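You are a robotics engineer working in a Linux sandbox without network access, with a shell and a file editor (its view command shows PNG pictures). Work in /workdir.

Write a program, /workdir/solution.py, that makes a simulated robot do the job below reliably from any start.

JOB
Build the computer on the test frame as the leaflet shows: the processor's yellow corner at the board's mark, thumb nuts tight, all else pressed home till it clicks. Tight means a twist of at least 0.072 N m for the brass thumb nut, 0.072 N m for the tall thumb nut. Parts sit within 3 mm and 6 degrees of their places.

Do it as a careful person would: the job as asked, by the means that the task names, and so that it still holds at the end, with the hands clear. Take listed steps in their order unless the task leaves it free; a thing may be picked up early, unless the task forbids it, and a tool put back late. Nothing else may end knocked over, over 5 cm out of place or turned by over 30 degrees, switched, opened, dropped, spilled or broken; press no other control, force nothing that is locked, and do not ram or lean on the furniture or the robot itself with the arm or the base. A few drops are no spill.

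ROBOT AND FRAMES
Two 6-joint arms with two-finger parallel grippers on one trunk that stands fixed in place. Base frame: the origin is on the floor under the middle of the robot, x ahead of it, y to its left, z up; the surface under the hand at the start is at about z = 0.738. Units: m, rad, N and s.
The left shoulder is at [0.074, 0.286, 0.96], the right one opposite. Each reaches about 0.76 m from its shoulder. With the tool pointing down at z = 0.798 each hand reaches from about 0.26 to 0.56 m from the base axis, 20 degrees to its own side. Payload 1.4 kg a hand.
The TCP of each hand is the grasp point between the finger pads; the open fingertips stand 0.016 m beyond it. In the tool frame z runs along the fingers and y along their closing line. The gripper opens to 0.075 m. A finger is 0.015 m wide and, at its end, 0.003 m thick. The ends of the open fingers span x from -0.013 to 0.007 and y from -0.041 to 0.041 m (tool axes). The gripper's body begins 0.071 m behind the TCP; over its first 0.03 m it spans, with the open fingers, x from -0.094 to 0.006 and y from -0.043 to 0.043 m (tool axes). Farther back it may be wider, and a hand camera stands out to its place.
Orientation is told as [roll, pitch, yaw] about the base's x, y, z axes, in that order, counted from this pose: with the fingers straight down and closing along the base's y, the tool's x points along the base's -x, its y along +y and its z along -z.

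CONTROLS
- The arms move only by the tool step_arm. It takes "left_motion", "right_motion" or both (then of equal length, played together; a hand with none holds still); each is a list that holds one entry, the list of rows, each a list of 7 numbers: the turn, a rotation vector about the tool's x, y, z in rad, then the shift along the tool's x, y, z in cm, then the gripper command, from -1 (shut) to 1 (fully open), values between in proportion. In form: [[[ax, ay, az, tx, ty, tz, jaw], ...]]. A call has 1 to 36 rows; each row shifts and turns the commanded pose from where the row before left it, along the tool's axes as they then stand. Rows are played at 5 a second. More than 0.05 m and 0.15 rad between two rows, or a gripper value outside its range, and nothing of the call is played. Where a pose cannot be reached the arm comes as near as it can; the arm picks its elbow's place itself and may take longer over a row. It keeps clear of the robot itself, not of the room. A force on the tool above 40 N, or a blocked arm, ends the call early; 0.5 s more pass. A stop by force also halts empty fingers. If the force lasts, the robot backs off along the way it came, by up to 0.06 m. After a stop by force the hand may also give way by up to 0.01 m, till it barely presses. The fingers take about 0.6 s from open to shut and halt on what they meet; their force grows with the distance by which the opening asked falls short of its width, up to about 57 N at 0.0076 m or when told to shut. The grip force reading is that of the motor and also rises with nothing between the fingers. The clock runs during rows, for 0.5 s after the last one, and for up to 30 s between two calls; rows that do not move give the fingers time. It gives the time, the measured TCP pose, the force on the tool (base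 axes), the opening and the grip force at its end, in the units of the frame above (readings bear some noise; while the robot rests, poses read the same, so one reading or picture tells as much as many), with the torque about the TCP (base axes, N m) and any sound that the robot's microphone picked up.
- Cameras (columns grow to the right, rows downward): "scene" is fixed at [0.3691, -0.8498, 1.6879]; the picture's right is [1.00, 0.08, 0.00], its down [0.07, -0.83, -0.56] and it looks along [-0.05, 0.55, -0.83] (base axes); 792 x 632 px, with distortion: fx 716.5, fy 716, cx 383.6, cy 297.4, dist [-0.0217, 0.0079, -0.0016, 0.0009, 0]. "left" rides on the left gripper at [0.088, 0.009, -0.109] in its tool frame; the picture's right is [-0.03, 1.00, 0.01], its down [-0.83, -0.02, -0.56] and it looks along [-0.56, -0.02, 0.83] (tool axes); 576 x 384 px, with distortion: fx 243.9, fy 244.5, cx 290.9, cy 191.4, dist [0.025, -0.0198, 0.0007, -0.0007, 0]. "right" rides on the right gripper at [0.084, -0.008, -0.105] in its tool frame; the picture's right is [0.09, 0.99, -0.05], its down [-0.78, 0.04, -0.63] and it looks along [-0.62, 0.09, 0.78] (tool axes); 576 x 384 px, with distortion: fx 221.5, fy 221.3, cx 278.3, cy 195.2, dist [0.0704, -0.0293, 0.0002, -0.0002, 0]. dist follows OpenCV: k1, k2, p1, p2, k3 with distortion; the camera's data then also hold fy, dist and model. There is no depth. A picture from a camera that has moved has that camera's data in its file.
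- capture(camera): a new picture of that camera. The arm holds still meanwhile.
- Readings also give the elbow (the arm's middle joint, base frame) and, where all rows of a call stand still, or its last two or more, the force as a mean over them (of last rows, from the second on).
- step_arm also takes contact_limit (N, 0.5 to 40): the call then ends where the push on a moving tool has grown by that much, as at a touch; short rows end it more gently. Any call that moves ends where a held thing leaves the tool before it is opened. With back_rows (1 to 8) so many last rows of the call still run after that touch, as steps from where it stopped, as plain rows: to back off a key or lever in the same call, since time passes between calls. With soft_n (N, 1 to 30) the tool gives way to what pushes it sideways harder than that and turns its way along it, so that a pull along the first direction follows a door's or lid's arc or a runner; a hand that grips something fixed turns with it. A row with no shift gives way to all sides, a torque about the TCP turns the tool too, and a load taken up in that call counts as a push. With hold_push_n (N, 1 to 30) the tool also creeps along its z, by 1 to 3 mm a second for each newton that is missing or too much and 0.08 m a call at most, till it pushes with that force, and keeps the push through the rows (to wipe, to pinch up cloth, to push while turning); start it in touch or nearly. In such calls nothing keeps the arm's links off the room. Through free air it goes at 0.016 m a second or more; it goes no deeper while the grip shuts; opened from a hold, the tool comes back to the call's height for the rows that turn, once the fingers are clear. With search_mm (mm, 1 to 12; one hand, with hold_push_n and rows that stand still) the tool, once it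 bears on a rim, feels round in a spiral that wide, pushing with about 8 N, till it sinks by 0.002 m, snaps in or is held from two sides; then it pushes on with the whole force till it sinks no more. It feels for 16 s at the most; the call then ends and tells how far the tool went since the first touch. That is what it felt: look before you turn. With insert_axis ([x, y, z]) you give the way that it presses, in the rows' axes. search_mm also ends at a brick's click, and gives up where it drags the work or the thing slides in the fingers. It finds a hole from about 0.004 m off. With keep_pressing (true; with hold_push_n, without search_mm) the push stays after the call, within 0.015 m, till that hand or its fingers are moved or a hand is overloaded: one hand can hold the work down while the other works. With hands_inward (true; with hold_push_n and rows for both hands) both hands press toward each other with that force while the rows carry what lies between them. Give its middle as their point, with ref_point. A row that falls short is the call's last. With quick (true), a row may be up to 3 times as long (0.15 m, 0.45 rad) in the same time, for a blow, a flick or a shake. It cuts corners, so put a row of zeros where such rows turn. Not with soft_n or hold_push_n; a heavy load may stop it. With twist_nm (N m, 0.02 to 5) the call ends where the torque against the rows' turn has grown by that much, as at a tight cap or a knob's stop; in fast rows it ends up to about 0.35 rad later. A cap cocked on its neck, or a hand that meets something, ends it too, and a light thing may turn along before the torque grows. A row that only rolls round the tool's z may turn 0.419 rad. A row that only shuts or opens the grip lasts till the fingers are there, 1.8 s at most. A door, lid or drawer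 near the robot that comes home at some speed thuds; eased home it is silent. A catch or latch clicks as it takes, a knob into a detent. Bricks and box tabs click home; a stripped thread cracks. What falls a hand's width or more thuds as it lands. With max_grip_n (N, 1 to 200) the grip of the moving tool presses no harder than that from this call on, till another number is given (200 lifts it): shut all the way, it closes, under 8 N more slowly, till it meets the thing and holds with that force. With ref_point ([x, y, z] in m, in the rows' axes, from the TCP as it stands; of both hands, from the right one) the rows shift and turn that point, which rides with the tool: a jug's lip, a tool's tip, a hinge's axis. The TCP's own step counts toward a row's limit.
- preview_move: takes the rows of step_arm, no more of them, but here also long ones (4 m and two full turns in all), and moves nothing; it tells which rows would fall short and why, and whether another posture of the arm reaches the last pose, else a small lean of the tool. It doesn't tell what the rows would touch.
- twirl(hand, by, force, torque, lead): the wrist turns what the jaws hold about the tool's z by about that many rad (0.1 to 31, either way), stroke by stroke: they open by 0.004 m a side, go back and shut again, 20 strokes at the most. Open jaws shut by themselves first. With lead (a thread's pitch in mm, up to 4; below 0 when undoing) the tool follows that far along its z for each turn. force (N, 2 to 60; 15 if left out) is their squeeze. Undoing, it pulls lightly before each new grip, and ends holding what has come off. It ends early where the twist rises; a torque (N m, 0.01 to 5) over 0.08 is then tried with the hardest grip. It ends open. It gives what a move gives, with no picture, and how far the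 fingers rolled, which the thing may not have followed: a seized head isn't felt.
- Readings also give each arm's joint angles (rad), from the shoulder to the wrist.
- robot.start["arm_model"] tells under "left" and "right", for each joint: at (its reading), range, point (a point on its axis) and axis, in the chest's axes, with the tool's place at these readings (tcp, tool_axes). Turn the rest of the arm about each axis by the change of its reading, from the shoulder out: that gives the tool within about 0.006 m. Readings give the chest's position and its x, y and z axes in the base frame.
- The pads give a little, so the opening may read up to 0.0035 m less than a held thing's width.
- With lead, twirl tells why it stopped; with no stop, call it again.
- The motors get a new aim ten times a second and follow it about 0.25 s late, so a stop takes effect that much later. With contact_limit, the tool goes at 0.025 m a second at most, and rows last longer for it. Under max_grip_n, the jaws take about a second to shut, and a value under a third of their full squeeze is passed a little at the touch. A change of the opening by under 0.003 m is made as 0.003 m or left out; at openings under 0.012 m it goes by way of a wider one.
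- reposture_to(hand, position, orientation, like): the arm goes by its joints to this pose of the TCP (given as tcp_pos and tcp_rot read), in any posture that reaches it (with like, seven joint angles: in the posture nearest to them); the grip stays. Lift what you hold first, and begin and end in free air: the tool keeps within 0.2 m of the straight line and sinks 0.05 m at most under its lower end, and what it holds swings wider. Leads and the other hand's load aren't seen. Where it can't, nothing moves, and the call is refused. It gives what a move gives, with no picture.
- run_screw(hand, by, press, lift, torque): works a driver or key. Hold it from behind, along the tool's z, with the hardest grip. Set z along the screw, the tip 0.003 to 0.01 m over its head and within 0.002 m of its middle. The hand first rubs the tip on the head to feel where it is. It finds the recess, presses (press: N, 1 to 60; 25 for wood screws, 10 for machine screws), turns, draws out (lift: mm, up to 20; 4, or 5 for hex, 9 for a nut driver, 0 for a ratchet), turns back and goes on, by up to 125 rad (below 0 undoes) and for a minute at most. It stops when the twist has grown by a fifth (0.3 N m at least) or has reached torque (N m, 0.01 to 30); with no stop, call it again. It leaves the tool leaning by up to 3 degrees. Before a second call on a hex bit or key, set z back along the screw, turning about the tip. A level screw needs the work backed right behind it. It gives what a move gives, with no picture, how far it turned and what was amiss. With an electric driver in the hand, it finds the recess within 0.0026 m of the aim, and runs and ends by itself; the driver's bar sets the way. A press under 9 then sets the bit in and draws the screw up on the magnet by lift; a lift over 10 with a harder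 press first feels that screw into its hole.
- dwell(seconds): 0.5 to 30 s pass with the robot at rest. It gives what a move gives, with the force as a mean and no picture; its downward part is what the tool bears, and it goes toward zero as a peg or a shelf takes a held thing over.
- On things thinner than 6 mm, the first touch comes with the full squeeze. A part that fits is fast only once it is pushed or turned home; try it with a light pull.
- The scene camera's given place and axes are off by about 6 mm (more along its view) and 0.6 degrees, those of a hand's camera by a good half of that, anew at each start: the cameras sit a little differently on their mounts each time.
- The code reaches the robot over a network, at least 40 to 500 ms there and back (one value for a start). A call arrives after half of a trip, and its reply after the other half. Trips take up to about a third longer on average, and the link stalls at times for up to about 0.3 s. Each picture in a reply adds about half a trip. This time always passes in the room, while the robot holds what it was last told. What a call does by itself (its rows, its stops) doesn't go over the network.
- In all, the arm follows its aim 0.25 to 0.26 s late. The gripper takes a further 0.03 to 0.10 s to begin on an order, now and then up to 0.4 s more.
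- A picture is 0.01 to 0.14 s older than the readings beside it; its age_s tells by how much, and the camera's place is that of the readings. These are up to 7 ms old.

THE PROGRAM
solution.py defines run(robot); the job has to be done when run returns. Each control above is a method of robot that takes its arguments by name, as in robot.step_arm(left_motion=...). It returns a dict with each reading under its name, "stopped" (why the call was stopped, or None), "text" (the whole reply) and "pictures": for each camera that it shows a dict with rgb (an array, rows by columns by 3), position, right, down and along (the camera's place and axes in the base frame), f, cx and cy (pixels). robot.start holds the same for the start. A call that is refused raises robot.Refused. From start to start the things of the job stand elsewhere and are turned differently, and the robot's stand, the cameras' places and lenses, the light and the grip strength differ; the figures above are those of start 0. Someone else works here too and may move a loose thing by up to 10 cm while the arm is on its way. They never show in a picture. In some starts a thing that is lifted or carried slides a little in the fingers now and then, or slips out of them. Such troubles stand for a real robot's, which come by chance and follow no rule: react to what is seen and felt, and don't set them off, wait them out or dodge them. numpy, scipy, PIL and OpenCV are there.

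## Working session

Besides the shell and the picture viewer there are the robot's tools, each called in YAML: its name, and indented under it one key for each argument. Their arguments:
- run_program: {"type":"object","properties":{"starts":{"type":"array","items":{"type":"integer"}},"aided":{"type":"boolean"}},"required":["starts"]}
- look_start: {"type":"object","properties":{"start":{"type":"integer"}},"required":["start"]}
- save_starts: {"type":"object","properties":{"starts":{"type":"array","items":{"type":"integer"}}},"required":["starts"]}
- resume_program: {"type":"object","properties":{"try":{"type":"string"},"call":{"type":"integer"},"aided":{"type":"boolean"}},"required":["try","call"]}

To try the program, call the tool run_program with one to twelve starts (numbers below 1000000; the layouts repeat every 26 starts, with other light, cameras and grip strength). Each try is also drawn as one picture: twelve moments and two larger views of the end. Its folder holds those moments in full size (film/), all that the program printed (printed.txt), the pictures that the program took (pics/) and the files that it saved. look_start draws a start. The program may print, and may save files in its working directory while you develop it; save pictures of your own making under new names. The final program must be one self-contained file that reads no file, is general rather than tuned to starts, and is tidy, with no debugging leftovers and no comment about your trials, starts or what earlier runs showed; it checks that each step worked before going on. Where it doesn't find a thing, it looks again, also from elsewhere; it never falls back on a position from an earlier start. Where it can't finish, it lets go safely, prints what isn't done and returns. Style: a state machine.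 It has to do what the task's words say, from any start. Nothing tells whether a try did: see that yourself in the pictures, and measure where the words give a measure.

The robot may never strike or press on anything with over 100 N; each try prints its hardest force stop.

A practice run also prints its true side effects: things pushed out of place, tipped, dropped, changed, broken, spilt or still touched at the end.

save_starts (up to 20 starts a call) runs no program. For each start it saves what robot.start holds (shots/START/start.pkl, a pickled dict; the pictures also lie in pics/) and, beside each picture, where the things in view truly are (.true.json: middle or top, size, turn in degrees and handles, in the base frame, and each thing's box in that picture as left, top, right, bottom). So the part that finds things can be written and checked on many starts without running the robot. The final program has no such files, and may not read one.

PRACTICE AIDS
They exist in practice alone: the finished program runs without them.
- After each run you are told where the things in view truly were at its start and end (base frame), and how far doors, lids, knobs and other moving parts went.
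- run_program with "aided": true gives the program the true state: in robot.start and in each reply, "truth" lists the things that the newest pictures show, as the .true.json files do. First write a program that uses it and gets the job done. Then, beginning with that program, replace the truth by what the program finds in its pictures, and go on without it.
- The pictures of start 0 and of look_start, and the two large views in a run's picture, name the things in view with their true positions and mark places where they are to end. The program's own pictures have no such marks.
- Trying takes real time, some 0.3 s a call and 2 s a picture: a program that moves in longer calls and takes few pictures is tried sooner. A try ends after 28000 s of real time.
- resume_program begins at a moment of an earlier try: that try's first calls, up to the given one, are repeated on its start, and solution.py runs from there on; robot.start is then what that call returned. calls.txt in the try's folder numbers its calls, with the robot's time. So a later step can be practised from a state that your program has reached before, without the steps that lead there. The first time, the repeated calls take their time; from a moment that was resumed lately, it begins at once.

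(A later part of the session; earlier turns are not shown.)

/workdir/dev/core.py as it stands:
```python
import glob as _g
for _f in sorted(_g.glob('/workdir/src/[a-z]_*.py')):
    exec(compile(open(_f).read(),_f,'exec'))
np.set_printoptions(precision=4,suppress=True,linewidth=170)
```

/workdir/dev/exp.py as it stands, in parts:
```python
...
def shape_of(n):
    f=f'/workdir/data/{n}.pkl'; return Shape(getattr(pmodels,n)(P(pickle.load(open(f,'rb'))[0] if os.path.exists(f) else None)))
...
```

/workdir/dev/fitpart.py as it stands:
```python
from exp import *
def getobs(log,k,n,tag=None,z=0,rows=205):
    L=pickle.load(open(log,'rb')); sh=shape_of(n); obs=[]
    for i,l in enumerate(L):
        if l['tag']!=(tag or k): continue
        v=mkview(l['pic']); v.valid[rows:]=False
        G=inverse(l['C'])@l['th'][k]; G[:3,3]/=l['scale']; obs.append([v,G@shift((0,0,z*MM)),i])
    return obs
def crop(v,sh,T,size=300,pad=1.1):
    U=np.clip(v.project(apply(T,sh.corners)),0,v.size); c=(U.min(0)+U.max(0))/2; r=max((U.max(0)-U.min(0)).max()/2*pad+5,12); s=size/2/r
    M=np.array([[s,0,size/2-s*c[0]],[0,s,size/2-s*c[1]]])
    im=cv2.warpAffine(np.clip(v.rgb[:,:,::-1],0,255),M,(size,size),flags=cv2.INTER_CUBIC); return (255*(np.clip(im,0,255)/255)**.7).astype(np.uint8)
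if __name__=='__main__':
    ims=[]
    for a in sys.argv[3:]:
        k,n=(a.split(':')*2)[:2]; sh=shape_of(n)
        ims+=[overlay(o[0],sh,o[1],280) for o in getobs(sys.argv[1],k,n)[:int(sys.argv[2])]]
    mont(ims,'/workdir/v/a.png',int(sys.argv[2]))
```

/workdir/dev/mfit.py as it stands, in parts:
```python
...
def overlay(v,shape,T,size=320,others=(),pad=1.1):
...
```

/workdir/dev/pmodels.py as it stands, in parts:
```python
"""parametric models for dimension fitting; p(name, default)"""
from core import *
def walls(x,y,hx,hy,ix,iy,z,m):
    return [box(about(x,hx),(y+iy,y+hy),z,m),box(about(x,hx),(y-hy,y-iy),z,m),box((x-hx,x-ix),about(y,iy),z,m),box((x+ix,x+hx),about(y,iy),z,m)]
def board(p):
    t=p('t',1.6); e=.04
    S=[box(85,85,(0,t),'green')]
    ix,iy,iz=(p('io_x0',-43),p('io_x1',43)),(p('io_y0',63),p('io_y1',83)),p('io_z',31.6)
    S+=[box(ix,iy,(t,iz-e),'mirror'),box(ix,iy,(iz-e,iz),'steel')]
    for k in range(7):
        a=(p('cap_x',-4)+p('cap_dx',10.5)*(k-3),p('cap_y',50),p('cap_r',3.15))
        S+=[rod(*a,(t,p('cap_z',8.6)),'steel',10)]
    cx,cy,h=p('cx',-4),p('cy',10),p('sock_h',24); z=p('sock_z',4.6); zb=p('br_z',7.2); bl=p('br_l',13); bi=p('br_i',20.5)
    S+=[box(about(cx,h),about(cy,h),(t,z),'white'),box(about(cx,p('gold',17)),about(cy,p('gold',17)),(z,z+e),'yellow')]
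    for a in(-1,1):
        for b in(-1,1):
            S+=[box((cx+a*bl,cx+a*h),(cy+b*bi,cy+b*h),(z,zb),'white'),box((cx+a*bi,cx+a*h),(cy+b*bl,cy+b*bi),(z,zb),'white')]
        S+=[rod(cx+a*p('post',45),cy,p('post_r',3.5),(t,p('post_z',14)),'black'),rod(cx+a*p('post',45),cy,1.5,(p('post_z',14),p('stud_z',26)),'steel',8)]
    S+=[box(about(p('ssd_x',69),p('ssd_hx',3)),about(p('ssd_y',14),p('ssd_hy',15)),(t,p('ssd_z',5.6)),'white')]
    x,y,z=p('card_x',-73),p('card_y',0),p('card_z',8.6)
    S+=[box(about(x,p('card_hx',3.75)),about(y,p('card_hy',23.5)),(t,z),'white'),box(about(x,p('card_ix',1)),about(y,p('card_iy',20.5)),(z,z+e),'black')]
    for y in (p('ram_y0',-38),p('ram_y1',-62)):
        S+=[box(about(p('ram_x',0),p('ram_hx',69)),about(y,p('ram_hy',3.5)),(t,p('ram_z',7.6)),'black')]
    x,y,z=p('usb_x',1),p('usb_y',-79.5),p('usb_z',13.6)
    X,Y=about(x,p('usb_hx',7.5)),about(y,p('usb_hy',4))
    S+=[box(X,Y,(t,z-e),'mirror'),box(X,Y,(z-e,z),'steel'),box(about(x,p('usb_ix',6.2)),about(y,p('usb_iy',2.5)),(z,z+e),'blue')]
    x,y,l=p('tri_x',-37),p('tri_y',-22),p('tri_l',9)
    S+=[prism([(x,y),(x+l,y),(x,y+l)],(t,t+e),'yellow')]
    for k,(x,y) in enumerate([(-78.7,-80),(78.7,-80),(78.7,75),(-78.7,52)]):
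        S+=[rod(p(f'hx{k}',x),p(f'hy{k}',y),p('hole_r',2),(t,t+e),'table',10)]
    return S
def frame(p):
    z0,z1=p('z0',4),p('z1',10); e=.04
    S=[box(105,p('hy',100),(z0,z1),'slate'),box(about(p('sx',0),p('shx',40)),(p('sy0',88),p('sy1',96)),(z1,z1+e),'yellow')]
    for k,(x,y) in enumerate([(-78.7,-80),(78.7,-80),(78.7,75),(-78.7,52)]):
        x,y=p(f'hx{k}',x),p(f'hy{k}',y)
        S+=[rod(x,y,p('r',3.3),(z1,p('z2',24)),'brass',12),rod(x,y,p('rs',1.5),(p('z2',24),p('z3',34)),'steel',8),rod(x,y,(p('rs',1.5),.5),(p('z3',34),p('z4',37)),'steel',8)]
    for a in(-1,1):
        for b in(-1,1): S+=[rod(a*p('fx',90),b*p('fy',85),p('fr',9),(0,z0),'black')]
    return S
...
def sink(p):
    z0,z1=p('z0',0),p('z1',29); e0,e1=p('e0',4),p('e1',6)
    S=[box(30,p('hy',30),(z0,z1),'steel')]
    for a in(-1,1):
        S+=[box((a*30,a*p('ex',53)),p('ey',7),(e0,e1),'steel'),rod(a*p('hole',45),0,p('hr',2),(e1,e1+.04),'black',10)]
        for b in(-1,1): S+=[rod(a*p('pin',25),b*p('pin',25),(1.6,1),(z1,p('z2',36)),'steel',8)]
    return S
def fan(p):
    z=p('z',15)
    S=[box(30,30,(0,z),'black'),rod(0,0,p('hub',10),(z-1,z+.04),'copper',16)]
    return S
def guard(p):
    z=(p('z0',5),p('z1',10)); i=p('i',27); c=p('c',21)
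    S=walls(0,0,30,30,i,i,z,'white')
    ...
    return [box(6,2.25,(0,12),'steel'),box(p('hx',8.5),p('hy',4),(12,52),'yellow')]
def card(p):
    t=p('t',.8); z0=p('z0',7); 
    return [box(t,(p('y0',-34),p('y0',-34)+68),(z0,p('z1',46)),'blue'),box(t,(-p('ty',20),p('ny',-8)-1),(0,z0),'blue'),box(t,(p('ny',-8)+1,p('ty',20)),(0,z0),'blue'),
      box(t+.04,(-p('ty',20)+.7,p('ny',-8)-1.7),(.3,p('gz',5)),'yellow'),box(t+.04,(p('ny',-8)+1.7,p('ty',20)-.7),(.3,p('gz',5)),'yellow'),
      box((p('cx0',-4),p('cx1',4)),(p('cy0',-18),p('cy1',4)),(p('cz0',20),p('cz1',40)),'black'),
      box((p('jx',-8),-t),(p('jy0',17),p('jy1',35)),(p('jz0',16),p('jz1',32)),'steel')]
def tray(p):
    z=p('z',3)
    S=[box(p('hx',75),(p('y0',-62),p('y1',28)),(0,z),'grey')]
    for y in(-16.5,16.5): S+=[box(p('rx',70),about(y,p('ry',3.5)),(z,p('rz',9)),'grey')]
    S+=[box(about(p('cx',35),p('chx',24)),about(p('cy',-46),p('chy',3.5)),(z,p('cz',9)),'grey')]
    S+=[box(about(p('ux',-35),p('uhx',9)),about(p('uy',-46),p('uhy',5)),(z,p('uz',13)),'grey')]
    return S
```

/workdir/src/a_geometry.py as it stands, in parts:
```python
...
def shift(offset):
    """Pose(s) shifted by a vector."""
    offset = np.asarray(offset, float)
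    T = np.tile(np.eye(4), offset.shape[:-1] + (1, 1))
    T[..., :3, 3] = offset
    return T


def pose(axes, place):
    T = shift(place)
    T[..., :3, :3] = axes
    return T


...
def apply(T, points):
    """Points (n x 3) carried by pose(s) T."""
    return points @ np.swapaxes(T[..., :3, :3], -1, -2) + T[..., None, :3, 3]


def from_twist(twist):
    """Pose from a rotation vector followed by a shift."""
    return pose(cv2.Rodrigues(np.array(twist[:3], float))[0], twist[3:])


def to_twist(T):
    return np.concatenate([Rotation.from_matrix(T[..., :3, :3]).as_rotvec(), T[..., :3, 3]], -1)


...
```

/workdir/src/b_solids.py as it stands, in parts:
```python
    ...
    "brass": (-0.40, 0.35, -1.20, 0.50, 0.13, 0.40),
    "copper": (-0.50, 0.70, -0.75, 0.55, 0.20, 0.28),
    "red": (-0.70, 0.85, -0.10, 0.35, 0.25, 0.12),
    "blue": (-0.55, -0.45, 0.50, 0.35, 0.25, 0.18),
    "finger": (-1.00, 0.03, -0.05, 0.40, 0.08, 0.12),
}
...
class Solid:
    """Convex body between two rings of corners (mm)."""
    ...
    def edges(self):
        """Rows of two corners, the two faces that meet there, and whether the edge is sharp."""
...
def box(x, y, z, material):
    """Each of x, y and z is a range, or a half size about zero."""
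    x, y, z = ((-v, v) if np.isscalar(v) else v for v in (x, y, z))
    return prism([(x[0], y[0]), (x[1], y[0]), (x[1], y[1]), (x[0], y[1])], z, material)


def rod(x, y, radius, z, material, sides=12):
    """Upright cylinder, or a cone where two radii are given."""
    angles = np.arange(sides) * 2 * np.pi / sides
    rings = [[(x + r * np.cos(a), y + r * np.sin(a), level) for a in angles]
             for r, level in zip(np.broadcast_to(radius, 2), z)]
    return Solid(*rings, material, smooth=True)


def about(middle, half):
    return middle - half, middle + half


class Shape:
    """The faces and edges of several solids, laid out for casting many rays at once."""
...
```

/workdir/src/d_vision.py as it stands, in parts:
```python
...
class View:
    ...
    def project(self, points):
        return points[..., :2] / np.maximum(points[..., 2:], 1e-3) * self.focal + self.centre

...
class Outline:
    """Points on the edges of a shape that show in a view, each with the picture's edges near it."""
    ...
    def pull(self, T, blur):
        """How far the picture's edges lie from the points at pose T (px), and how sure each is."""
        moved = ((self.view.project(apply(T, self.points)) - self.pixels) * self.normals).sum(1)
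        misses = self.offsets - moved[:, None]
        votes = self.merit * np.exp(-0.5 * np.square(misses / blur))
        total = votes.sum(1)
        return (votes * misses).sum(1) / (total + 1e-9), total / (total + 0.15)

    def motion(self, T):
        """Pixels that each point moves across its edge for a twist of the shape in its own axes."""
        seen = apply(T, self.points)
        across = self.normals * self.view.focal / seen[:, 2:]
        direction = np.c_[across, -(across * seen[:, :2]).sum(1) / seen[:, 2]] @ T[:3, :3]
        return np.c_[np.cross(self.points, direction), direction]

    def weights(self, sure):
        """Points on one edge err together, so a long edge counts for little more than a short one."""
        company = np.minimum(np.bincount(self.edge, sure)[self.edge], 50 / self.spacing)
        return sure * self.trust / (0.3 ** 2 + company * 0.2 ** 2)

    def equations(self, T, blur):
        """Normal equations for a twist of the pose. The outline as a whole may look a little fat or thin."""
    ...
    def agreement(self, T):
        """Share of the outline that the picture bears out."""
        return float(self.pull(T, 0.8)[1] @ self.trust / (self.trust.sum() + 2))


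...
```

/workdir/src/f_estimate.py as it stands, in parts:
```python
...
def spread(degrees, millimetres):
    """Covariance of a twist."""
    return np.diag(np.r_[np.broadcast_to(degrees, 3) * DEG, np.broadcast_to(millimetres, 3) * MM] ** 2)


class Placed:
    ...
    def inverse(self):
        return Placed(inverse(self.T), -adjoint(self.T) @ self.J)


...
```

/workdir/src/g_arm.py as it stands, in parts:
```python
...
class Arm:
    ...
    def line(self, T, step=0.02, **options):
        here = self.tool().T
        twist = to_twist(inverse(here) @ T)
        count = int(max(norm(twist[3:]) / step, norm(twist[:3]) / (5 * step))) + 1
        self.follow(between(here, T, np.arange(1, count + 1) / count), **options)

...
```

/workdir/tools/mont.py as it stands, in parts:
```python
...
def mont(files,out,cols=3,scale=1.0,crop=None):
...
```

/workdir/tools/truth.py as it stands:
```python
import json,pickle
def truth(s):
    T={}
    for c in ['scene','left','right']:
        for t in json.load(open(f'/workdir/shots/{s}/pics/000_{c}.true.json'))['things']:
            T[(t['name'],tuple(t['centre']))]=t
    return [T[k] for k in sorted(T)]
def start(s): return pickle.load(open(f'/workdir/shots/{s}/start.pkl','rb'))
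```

View /workdir/v/a.png

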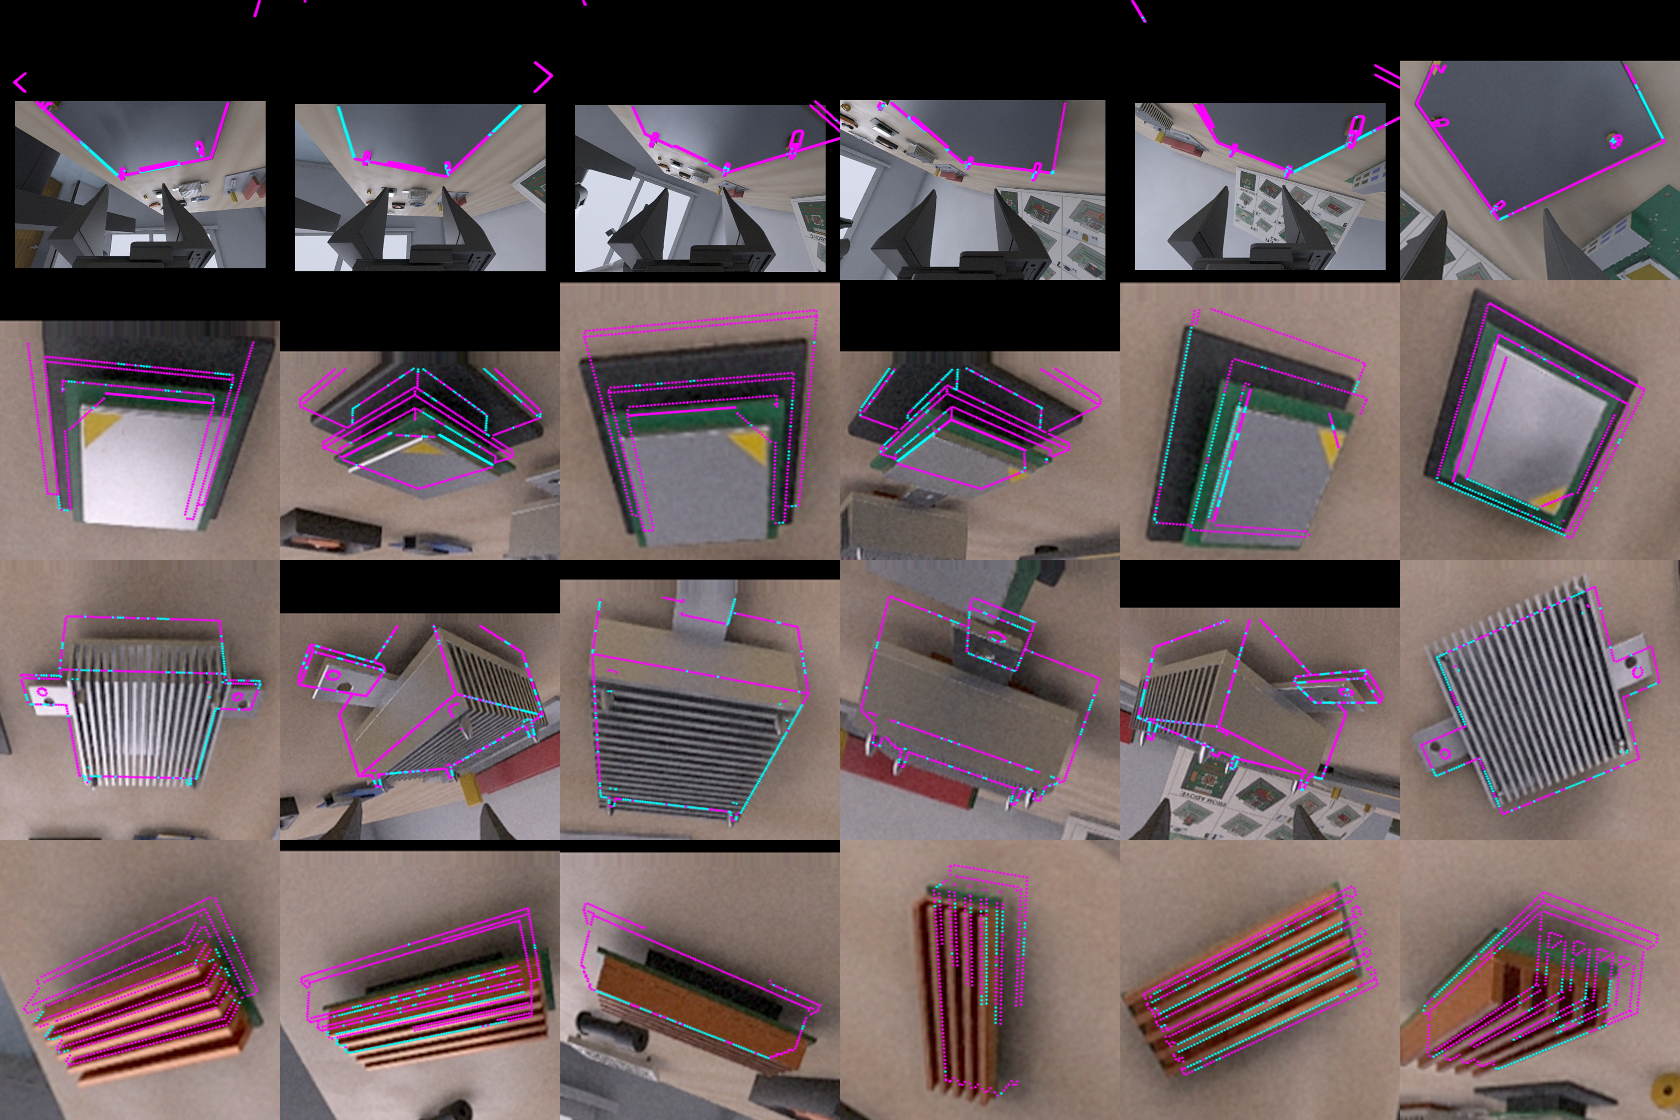

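```bash
cd /workdir/dev && cat >> fitpart.py <<'E'
def common(obs,sh,reaches=(14,10,7,5,4)):
    for reach in reaches:
        O=[Outline(o[0],sh,o[1],(),reach,300) for o in obs]
        for blur in np.geomspace(.6*reach,.25*reach,5):
            H=np.linalg.inv(spread(1,5)); g=0
            for o,ol in zip(obs,O):
                if len(ol.points)>5: a,b=ol.equations(o[1],blur); H=H+a; g=g+b
            D=from_twist(np.linalg.solve(H,g))
            for o in obs: o[1]=o[1]@D
def bundle2(fn,p,groups,fixed=(),iters=(6,5,4,4,3,3,2,2,2),psig=2.):
    fn(p); names=[k for k in p.v if k not in fixed]; p0=np.array([p.v[k] for k in names]); n=len(names); Wv=np.linalg.inv(spread(.15,.6))*4
    for obs in groups:
        for o in obs:
            if len(o)<4: o.append(o[1].copy())
    for reach in iters:
        sh=Shape(fn(p)); D=[]
        for k in names:
            q=P(p.v); q.v[k]+=.01; D.append((np.array([s.corners[[a,b]] for s in fn(q) for a,b,*_ in s.edges()])-sh.ends)/.01)
        D=np.array(D); N=n+6*len(groups); H=np.diag(np.r_[np.full(n,psig**-2),np.tile(np.diag(np.linalg.inv(spread(1,3))),len(groups))]); g=np.zeros(N); g[:n]=(p0-np.array([p.v[k] for k in names]))/psig**2; back=[]
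        for gi,obs in enumerate(groups):
          E=np.zeros((6,N)); E[:,n+6*gi:n+6*gi+6]=np.eye(6)
          for ob in obs:
            v,T=ob[:2]; o=Outline(v,sh,T,(),reach,1500)
            if len(o.points)<10: continue
            miss,sure=o.pull(T,max(.7,reach*.4)); J=o.motion(T); w=o.weights(sure)
            dP=D[:,o.edge,0]*(1-o.along)[:,None]+D[:,o.edge,1]*o.along[:,None]
            K=np.c_[(dP*J[:,3:]).sum(-1).T,np.zeros((len(w),N-n))]; r=to_twist(inverse(T)@ob[3])
            A=(J.T*w)@J+Wv; B=(J.T*w)@K-Wv@E; a=(J.T*w)@miss+Wv@r
            H+=(K.T*w)@K+E.T@Wv@E-B.T@np.linalg.solve(A,B); g+=(K.T*w)@miss-E.T@Wv@r-B.T@np.linalg.solve(A,a); back.append((ob,A,B,a,E))
        d=np.linalg.solve(H,g)
        for k,x in zip(names,d): p.v[k]+=x
        for ob,A,B,a,E in back: ob[1]=ob[1]@from_twist(np.linalg.solve(A,a-B@d)); ob[3]=ob[3]@from_twist(E@d)
    sd=np.sqrt(np.diag(np.linalg.inv(H)))
    print(fn.__name__,'  '.join(f'{k}={p.v[k]:.2f}'+(f'({s:.1f})' if s>.25 else '') for k,s in zip(names,sd)))
    pickle.dump((p.v,None),open(f'/workdir/data/{fn.__name__}.pkl','wb'))
    return Shape(fn(p))
E
python3 - <<'E'
import re
s=open('pmodels.py').read()
s=s.replace("""    z0,z1=p('z0',4),p('z1',10); e=.04""","""    z0,z1=p('z0',8),p('z1',13); e=.04""")
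s=s.replace("""    for k,(x,y) in enumerate([(-78.7,-80),(78.7,-80),(78.7,75),(-78.7,52)]):
        x,y=p(f'hx{k}',x),p(f'hy{k}',y)""","""    for k,(x,y) in enumerate([(-78,-78),(78,-78),(78,78),(-78,56)]):
        x,y=x+p('ox',0),y+p('oy',0)""")
s=s.replace("""    z0,z1=p('z0',0),p('z1',29); e0,e1=p('e0',4),p('e1',6)
    S=[box(30,p('hy',30),(z0,z1),'steel')]""","""    z0,z1=p('z0',4),p('z1',29); e0,e1=p('e0',4),p('e1',8)
    S=[box(p('hx',30),30,(z0,z1-.04),'mirror'),box(p('hx',30),30,(z1-.04,z1),'steel')]""")
open('pmodels.py','w').write(s)
E
cat > /tmp/f1.py <<'E'
import sys; sys.path[:0]=['/workdir/dev']
from fitpart import *
ims=[]
for a in sys.argv[2:]:
    k,n=(a.split(':')*2)[:2]; obs=getobs('/workdir/runs/012_start0/log.pkl',k,n); p=P(); fn=getattr(pmodels,n)
    G=[obs[:8],obs[8:]] if k=='frame' else [obs]
    for g in G: common(g,Shape(fn(p)))
    sh=bundle2(fn,p,G); ims+=[overlay(o[0],sh,o[1],280) for o in (obs[3::2] if k=='frame' else obs)[:int(sys.argv[1])]]
mont(ims,'/workdir/v/a.png',int(sys.argv[1]))
E
time python3 /tmp/f1.py 6 frame cpu:cpu_on sink ssd
```

```text
frame z0=8.14(0.8)  z1=13.14(0.8)  hy=99.31  sx=-0.15  shx=45.24  sy0=89.23  sy1=97.32  ox=0.05  oy=0.01  r=3.64  z2=25.19(0.8)  rs=1.26  z3=33.80(0.8)  z4=35.77(0.8)  fx=90.00(2.0)  fy=85.00(2.0)  fr=9.00(2.0)
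cpu_on t=1.64  h=16.85  z=4.30  l=8.68  c=15.80  bh=25.23  b0=-11.23  b1=-8.62  ph=13.92
sink z0=2.67(0.9)  z1=30.29(0.9)  e0=5.12(0.9)  e1=7.05(0.9)  hx=29.55  ex=52.50  ey=7.82  hole=44.75  hr=2.11  pin=25.04  z2=35.88(0.9)
ssd z0=4.79  z1=6.46  z2=8.25  hx=10.95  hy=27.92  fw=0.99  cx=6.35  cy=16.56  px=10.98  z3=14.50
real	0m3.685s
user	0m3.600s
sys	0m0.177s
```

View /workdir/v/a.png

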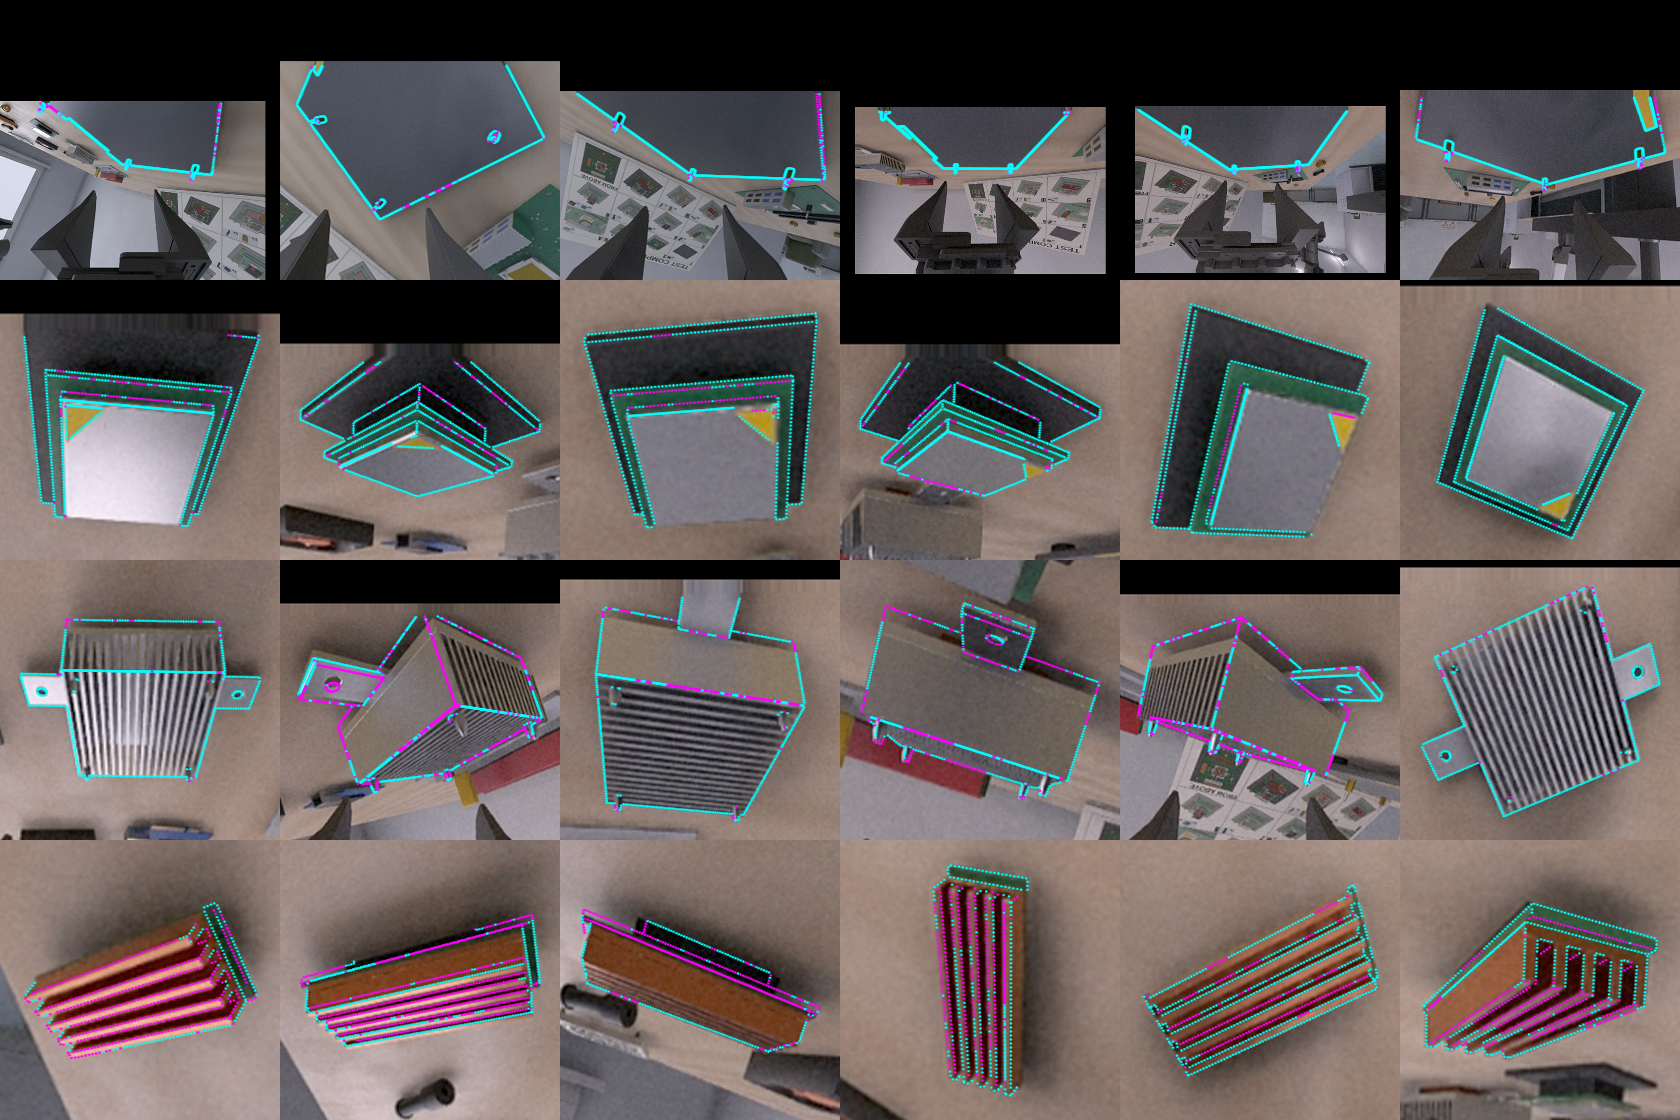

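```bash
cd /workdir/dev && python3 - <<'E'
s=open('pmodels.py').read()
s=s.replace("""    S=[box(30,30,(0,z),'black'),rod(0,0,p('hub',10),(z-1,z+.04),'copper',16)]
""","""    S=[box(30,30,(0,z),'black'),rod(0,0,p('hub',10),(z-1,z+.04),'copper',16)]
    for a in(-1,1):
        for b in(-1,1): S+=[rod(a*p('pin',25),b*p('pin',25),p('hr',2),(z,z+.04),'finger',8)]
""")
open('pmodels.py','w').write(s)
E
cat > /tmp/f2.py <<'E'
import sys; sys.path[:0]=['/workdir/dev']
from fitpart import *
ims=[]
for a in ['fan','guard']:
    k,n=(a.split(':')*2)[:2]; obs=getobs('/workdir/runs/012_start0/log.pkl',k,n); p=P(); fn=getattr(pmodels,n)
    common(obs,Shape(fn(p)))
    sh=bundle2(fn,p,[obs]); ims+=[overlay(o[0],sh,o[1],280) for o in obs[:6]]
obs=getobs('/workdir/runs/012_start0/log.pkl','card','card'); sh=Shape([box(36,26,(0,10),'blue')])
ims+=[crop(o[0],sh,o[1],280) for o in obs[:6]]
obs=getobs('/workdir/runs/012_start0/log.pkl','ram0','ram'); sh=shape_of('ram')
ims+=[overlay(o[0],sh,o[1],280) for o in obs[:6]]
mont(ims,'/workdir/v/a.png',6)
E
python3 /tmp/f2.py; python3 - <<'E'
import sys; sys.path[:0]=['/workdir/tools']
from truth import *
for s in (0,1,2,3,23):
    for t in truth(s):
        if t['name']=='network card': print(t)
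E
```

```text
fan z=13.46  hub=10.85  pin=24.76  hr=1.49
guard z0=5.94  z1=11.18  i=27.05  c=20.98  zr0=8.65  zr1=11.40  sp=1.10  pin=25.06
{'name': 'network card', 'centre': [0.466, -0.438, 0.743], 'size': [0.011, 0.065, 0.044], 'yaw': -18.0, 'tilt': 90, 'foot_top_z': [0.735, 0.75], 'box': [157, 155, 184, 187]}
{'name': 'network card', 'centre': [0.726, -0.249, 0.75], 'size': [0.011, 0.065, 0.043], 'yaw': -7.0, 'tilt': 90, 'foot_top_z': [0.742, 0.757], 'box': [210, 244, 227, 261]}
{'name': 'network card', 'centre': [0.408, -0.372, 0.753], 'size': [0.012, 0.068, 0.045], 'yaw': -143.0, 'tilt': 90, 'foot_top_z': [0.745, 0.761], 'box': [81, 93, 139, 141]}
{'name': 'network card', 'centre': [0.358, -0.258, 0.742], 'size': [0.011, 0.065, 0.043], 'yaw': 119.0, 'tilt': 90, 'foot_top_z': [0.734, 0.749], 'box': [237, 107, 290, 149]}
{'name': 'network card', 'centre': [0.496, -0.064, 0.739], 'size': [0.012, 0.069, 0.046], 'yaw': -23.0, 'tilt': 90, 'foot_top_z': [0.731, 0.747], 'box': [365, 204, 388, 225]}
```

View /workdir/v/a.png

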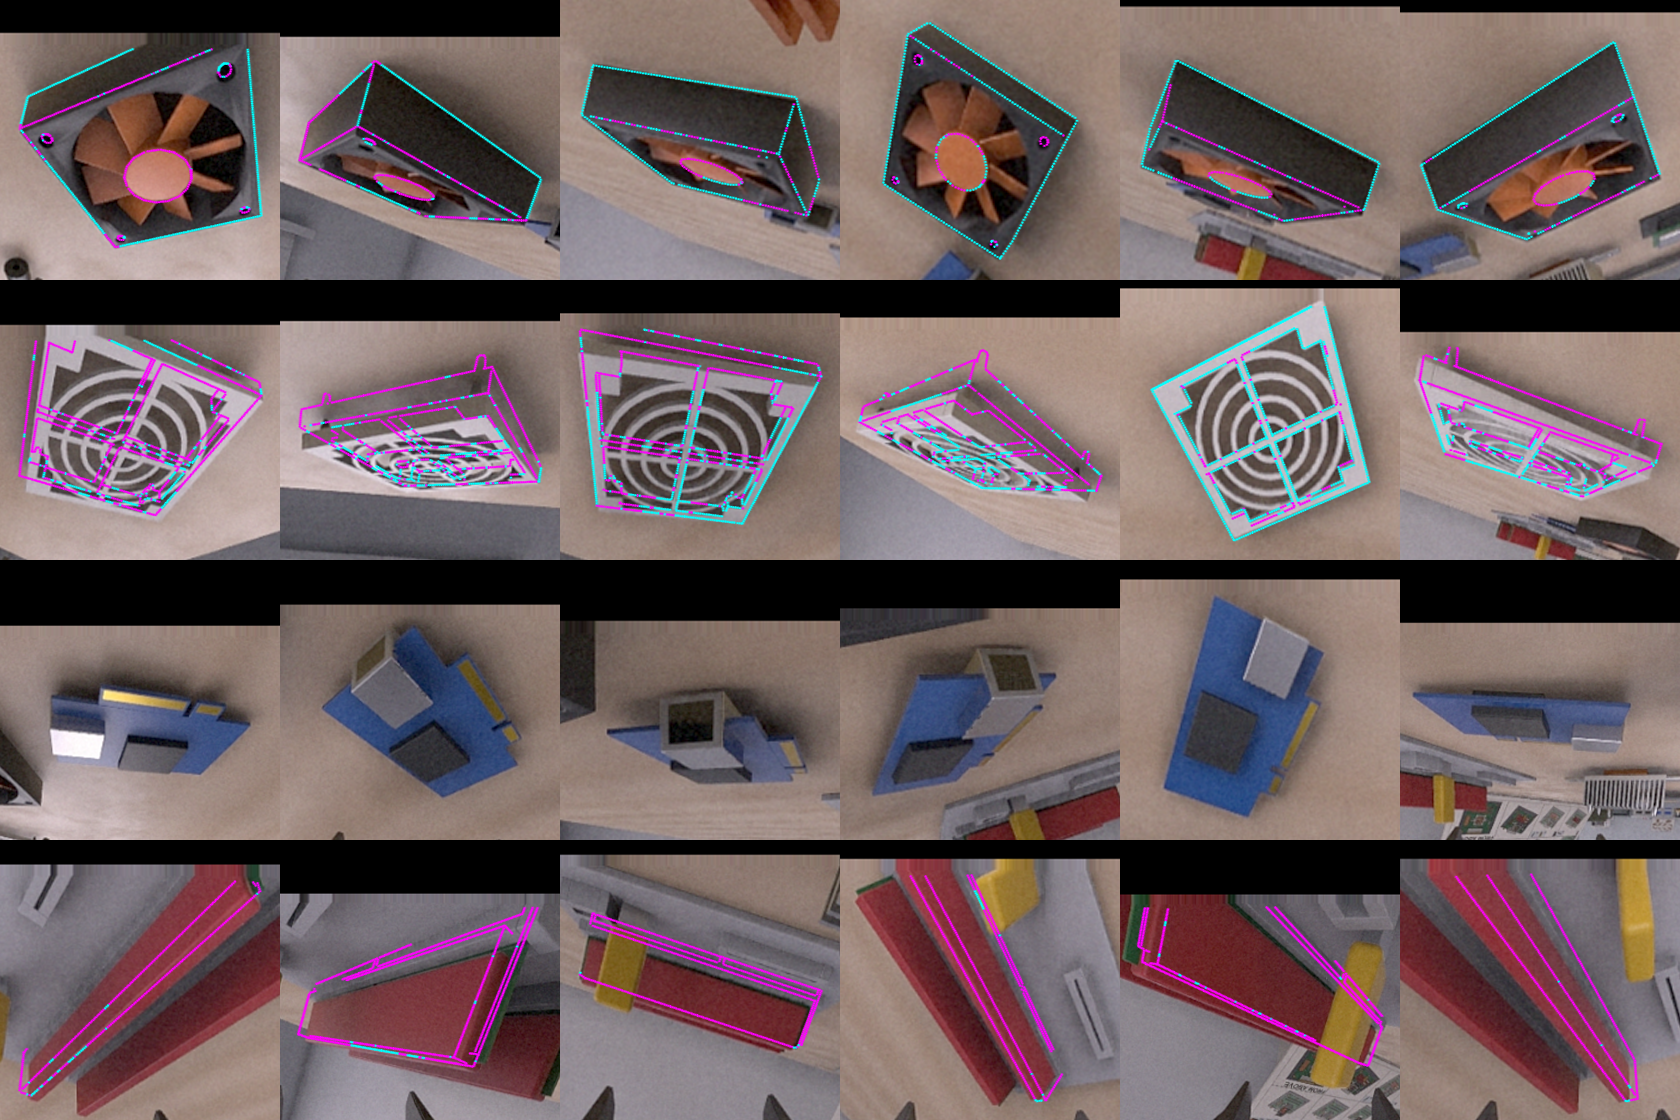

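```bash
cd /workdir/dev && cat >> fitpart.py <<'E'
def orth(v,T,z,half,size=420,grid=10):
    res=2*half/size; xs=(np.arange(size)+.5)*res-half; X,Y=np.meshgrid(xs,-xs)
    U=v.project(apply(T,np.c_[X.ravel(),Y.ravel(),np.full(X.size,z)]*MM)).reshape(size,size,2).astype(np.float32)
    im=cv2.remap(v.rgb[:,:,::-1].copy(),U,None,cv2.INTER_CUBIC); im=(255*(np.clip(im,0,255)/255.)**.7).astype(np.uint8); ov=im.copy()
    G=range(-(int(half)//grid)*grid,int(half)+1,grid)
    for g in G:
        a=int((g+half)/res); cv2.line(ov,(a,0),(a,9999),(255,255,255),1); cv2.line(ov,(0,a),(9999,a),(255,255,255),1)
    im=cv2.addWeighted(im,.75,ov,.25,0)
    for g in G:
        a=int((g+half)/res); cv2.putText(im,str(g),(a-10,12),0,.35,(0,0,0)); cv2.putText(im,str(-g),(0,a+4),0,.35,(0,0,0))
    return im
E
cat > /tmp/f3.py <<'E'
import sys; sys.path[:0]=['/workdir/dev']
from fitpart import *
lg='/workdir/runs/012_start0/log.pkl'
o=getobs(lg,'card','card'); ims=[orth(o[4][0],o[4][1],5,45),orth(o[4][0],o[4][1],12,45),orth(o[0][0],o[0][1],5,45)]
o=getobs(lg,'guard','guard'); ims+=[orth(o[4][0],o[4][1],10,40)]
o=getobs(lg,'ram0','ram'); ims+=[orth(o[i][0],o[i][1],-1,100,grid=20) for i in (2,3,5,6)]
mont(ims,'/workdir/v/a.png',4)
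E
python3 /tmp/f3.py
```

```text
(no output)
```

View /workdir/v/a.png

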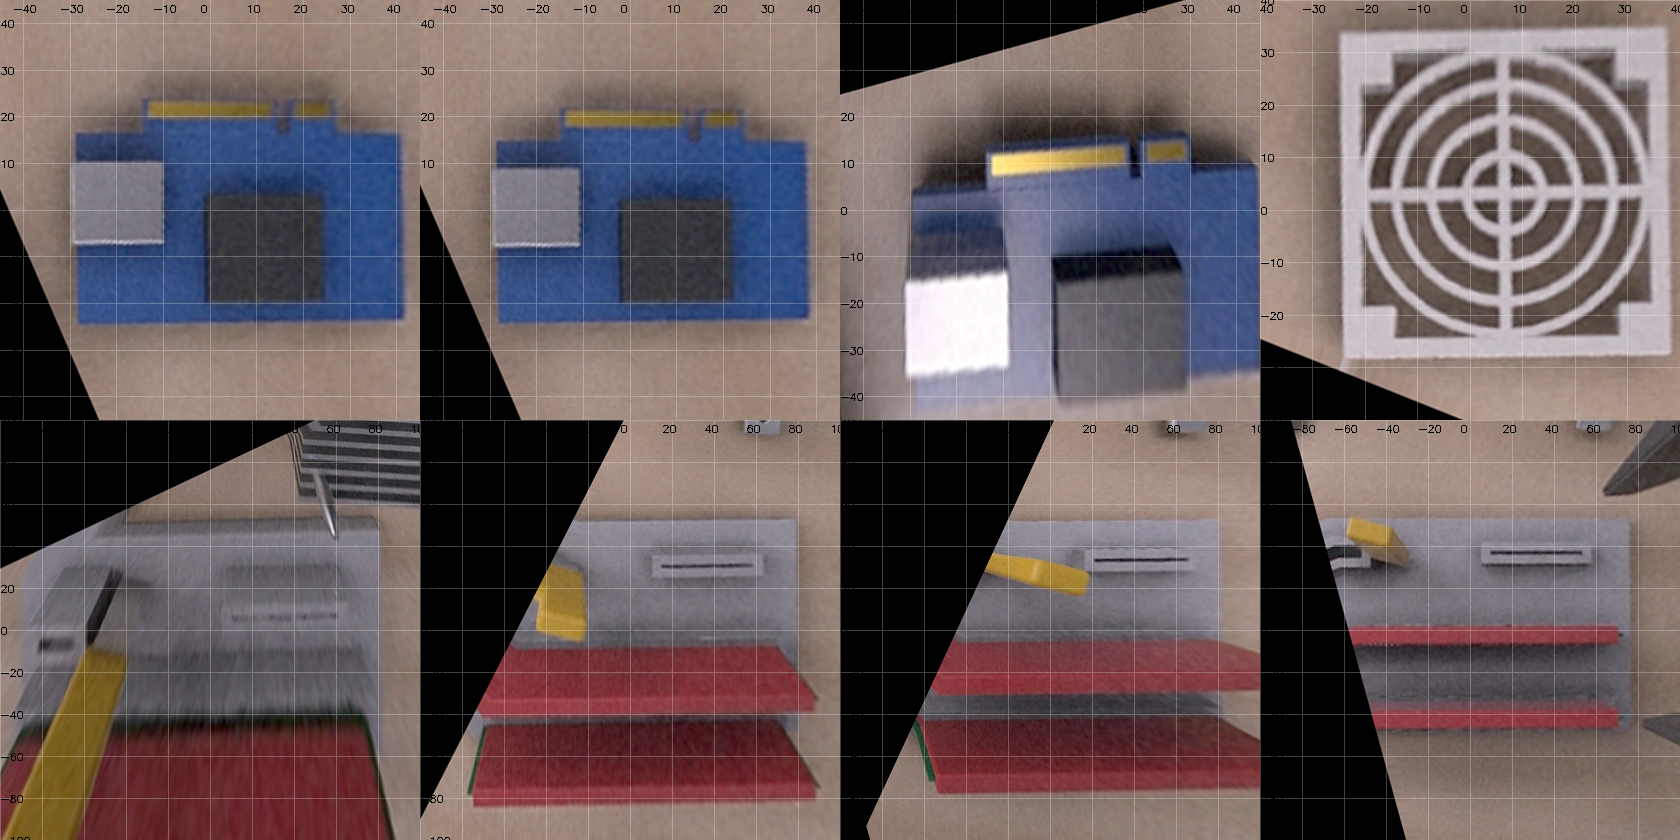

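```bash
cd /workdir/dev && python3 - <<'E'
s=open('pmodels.py').read()
s+='''
def card(p):
    t=p('t',.8); z0=p('z0',7); ty=p('ty',20); ny=p('ny',-9)
    return [box(t,34,(z0,p('z1',46)),'blue'),box(t,(-ty,ny-1.2),(0,z0),'blue'),box(t,(ny+1.2,ty),(0,z0),'blue'),
      box(t+.04,(-ty+1,ny-2.2),(.6,p('gz',4)),'yellow'),box(t+.04,(ny+2.2,ty-1),(.6,p('gz',4)),'yellow'),
      box((p('cx0',-4),p('cx1',4)),(p('cy0',-18),p('cy1',6)),(p('cz0',20),p('cz1',42)),'black'),
      box((t,p('jx',8)),(p('jy0',16),p('jy1',35)),(p('jz0',13),p('jz1',29)),'steel')]
def guard(p):
    z0=p('z0',7); z=10; i=p('i',27); c=p('c',21); w=p('w',1); e=.01
    S=[box(30,30,(z0,z),'white'),box(i,i,(z,z+e),'shade')]
    for k,r in enumerate((26,19.7,13.4,7)):
        r=p(f'r{k}',r); S+=[rod(0,0,r+w,(z,z+e*(2+2*k)),'white',24),rod(0,0,r-w,(z,z+e*(3+2*k)),'shade',24)]
    S+=[box(w,i,(z,z+.1),'white'),box(i,w,(z,z+.1),'white')]
    for a in(-1,1):
        for b in(-1,1): S+=[box((a*c,a*i),(b*c,b*i),(z,z+.1),'white'),rod(a*p('pin',25),b*p('pin',25),(.9,1.5),(0,z0),'white',6)]
    return S
def sink(p):
    z0,z1=p('z0',3),p('z1',30); e0,e1=p('e0',5),p('e1',7); zb=p('zb',8); w=p('w',.7); hx=p('hx',29.6); N=int(os.environ.get('NF',15))
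    S=[box(30,30,(z0,zb),'steel'),box(18,18,(0,z0),'steel')]+[box(about(x,w),30,(zb,z1),'steel') for x in np.linspace(-hx+w,hx-w,N)]+[box(hx-1,29,(zb,z1-1),'shade')]
    for a in(-1,1):
        S+=[box((a*30,a*p('ex',53)),p('ey',8),(e0,e1),'steel'),rod(a*45,0,p('hr',2),(e1,e1+.04),'shade',10)]
        for b in(-1,1): S+=[rod(a*25,b*25,(1.6,1),(z1,p('z2',36)),'steel',8)]
    return S
def finger(p,s=1):
    def ring(k,z,x0,x1,y0,y1,y2): 
        z=p(f'z{k}',z); x0=p(f'x0{k}',x0); x1=p(f'x1{k}',x1); y0=p(f'y0{k}',y0)
        return [(x0,s*y0,z),(x1,s*y0,z),(x1,s*p(f'y1{k}',y1),z),(x0,s*p(f'y1{k}',y1),z)]
    R=[ring(0,16,-2,7,0,2.5,2.5),ring(1,-12,-28,7,1,10,10),ring(2,-43,-70,7,2.5,22,22)]
    return [Solid(R[0],R[1],'finger'),Solid(R[1],R[2],'finger')]
'''
s=s.replace("from core import *","from core import *\nimport os")
open('pmodels.py','w').write(s)
s=open('../src/b_solids.py').read()
s=s.replace('''    "finger":''','''    "shade": (-0.90, 0.15, -0.25, 0.45, 0.10, 0.20),
    "finger":''').replace('"copper": (-0.50, 0.70, -0.75, 0.55, 0.20, 0.28)','"copper": (-0.50, 0.80, -0.60, 0.60, 0.30, 0.30)')
open('../src/b_solids.py','w').write(s)
E
rm ../data/guard.pkl ../data/sink.pkl
cat > /tmp/f4.py <<'E'
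import sys; sys.path[:0]=['/workdir/dev']
from fitpart import *
lg='/workdir/runs/012_start0/log.pkl'; ims=[]
def do(k,n,pre=np.eye(4),show=(0,1,2,4,5),**kw):
    obs=getobs(lg,k,n); p=P(); fn=getattr(pmodels,n)
    for o in obs: o[1]=o[1]@pre
    common(obs,Shape(fn(p)),**kw); sh=bundle2(fn,p,[obs],iters=(3,3,2,2,2,2)); ims.extend(overlay(obs[i][0],sh,obs[i][1],330) for i in show)
    print([round(Outline(o[0],sh,o[1],(),2).agreement(o[1]),2) for o in obs])
do('card','card',pose(np.array([[0,-1,0],[0,0,-1],[1,0,0]]),np.array([4,22,4])*MM))
do('guard','guard',shift(np.array([5,2,2])*MM),reaches=(7,5,4))
for n in (14,16,15):
    os.environ['NF']=str(n); do('sink','sink',shift(np.array([2,-1.5,1])*MM),show=(0,1,2,4,5) if n==15 else (),reaches=(7,5,4,3))
mont(ims,'/workdir/v/a.png',5)
E
python3 /tmp/f4.py
```

```text
card t=0.61  z0=7.13  ty=19.97  ny=-8.97  z1=46.14  gz=4.10  cx0=-3.94  cx1=3.80  cy0=-15.97  cy1=6.47  cz0=20.17  cz1=41.94  jx=6.00  jy0=17.26  jy1=34.90  jz0=14.18  jz1=30.06
[0.42, 0.68, 0.58, 0.7, 0.81, 0.66, 0.67]
guard z0=5.36  i=26.51  c=20.54  w=0.96  r0=26.04  r1=20.03  r2=13.51  r3=6.98  pin=25.17
[0.4, 0.64, 0.83, 0.7, 0.84, 0.69, 0.78]
sink z0=2.69(0.8)  z1=30.27(0.8)  e0=4.51(0.8)  e1=6.58(0.8)  zb=8.87(0.8)  w=0.62  hx=29.73  ex=52.87  ey=7.81  hr=2.23  z2=36.09(0.8)
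[0.53, 0.48, 0.59, 0.46, 0.39, 0.54, 0.47]
sink z0=2.44(0.8)  z1=30.51(0.8)  e0=4.92(0.8)  e1=6.51(0.8)  zb=8.65(0.8)  w=0.88  hx=29.88  ex=53.02  ey=7.79  hr=2.20  z2=35.97(0.8)
[0.54, 0.47, 0.65, 0.48, 0.48, 0.54, 0.52]
sink z0=2.48(0.8)  z1=30.74(0.8)  e0=4.53(0.8)  e1=6.60(0.8)  zb=8.96(0.8)  w=0.65  hx=29.71  ex=52.88  ey=7.87  hr=2.26  z2=35.71(0.8)
[0.55, 0.5, 0.58, 0.48, 0.5, 0.52, 0.47]
```

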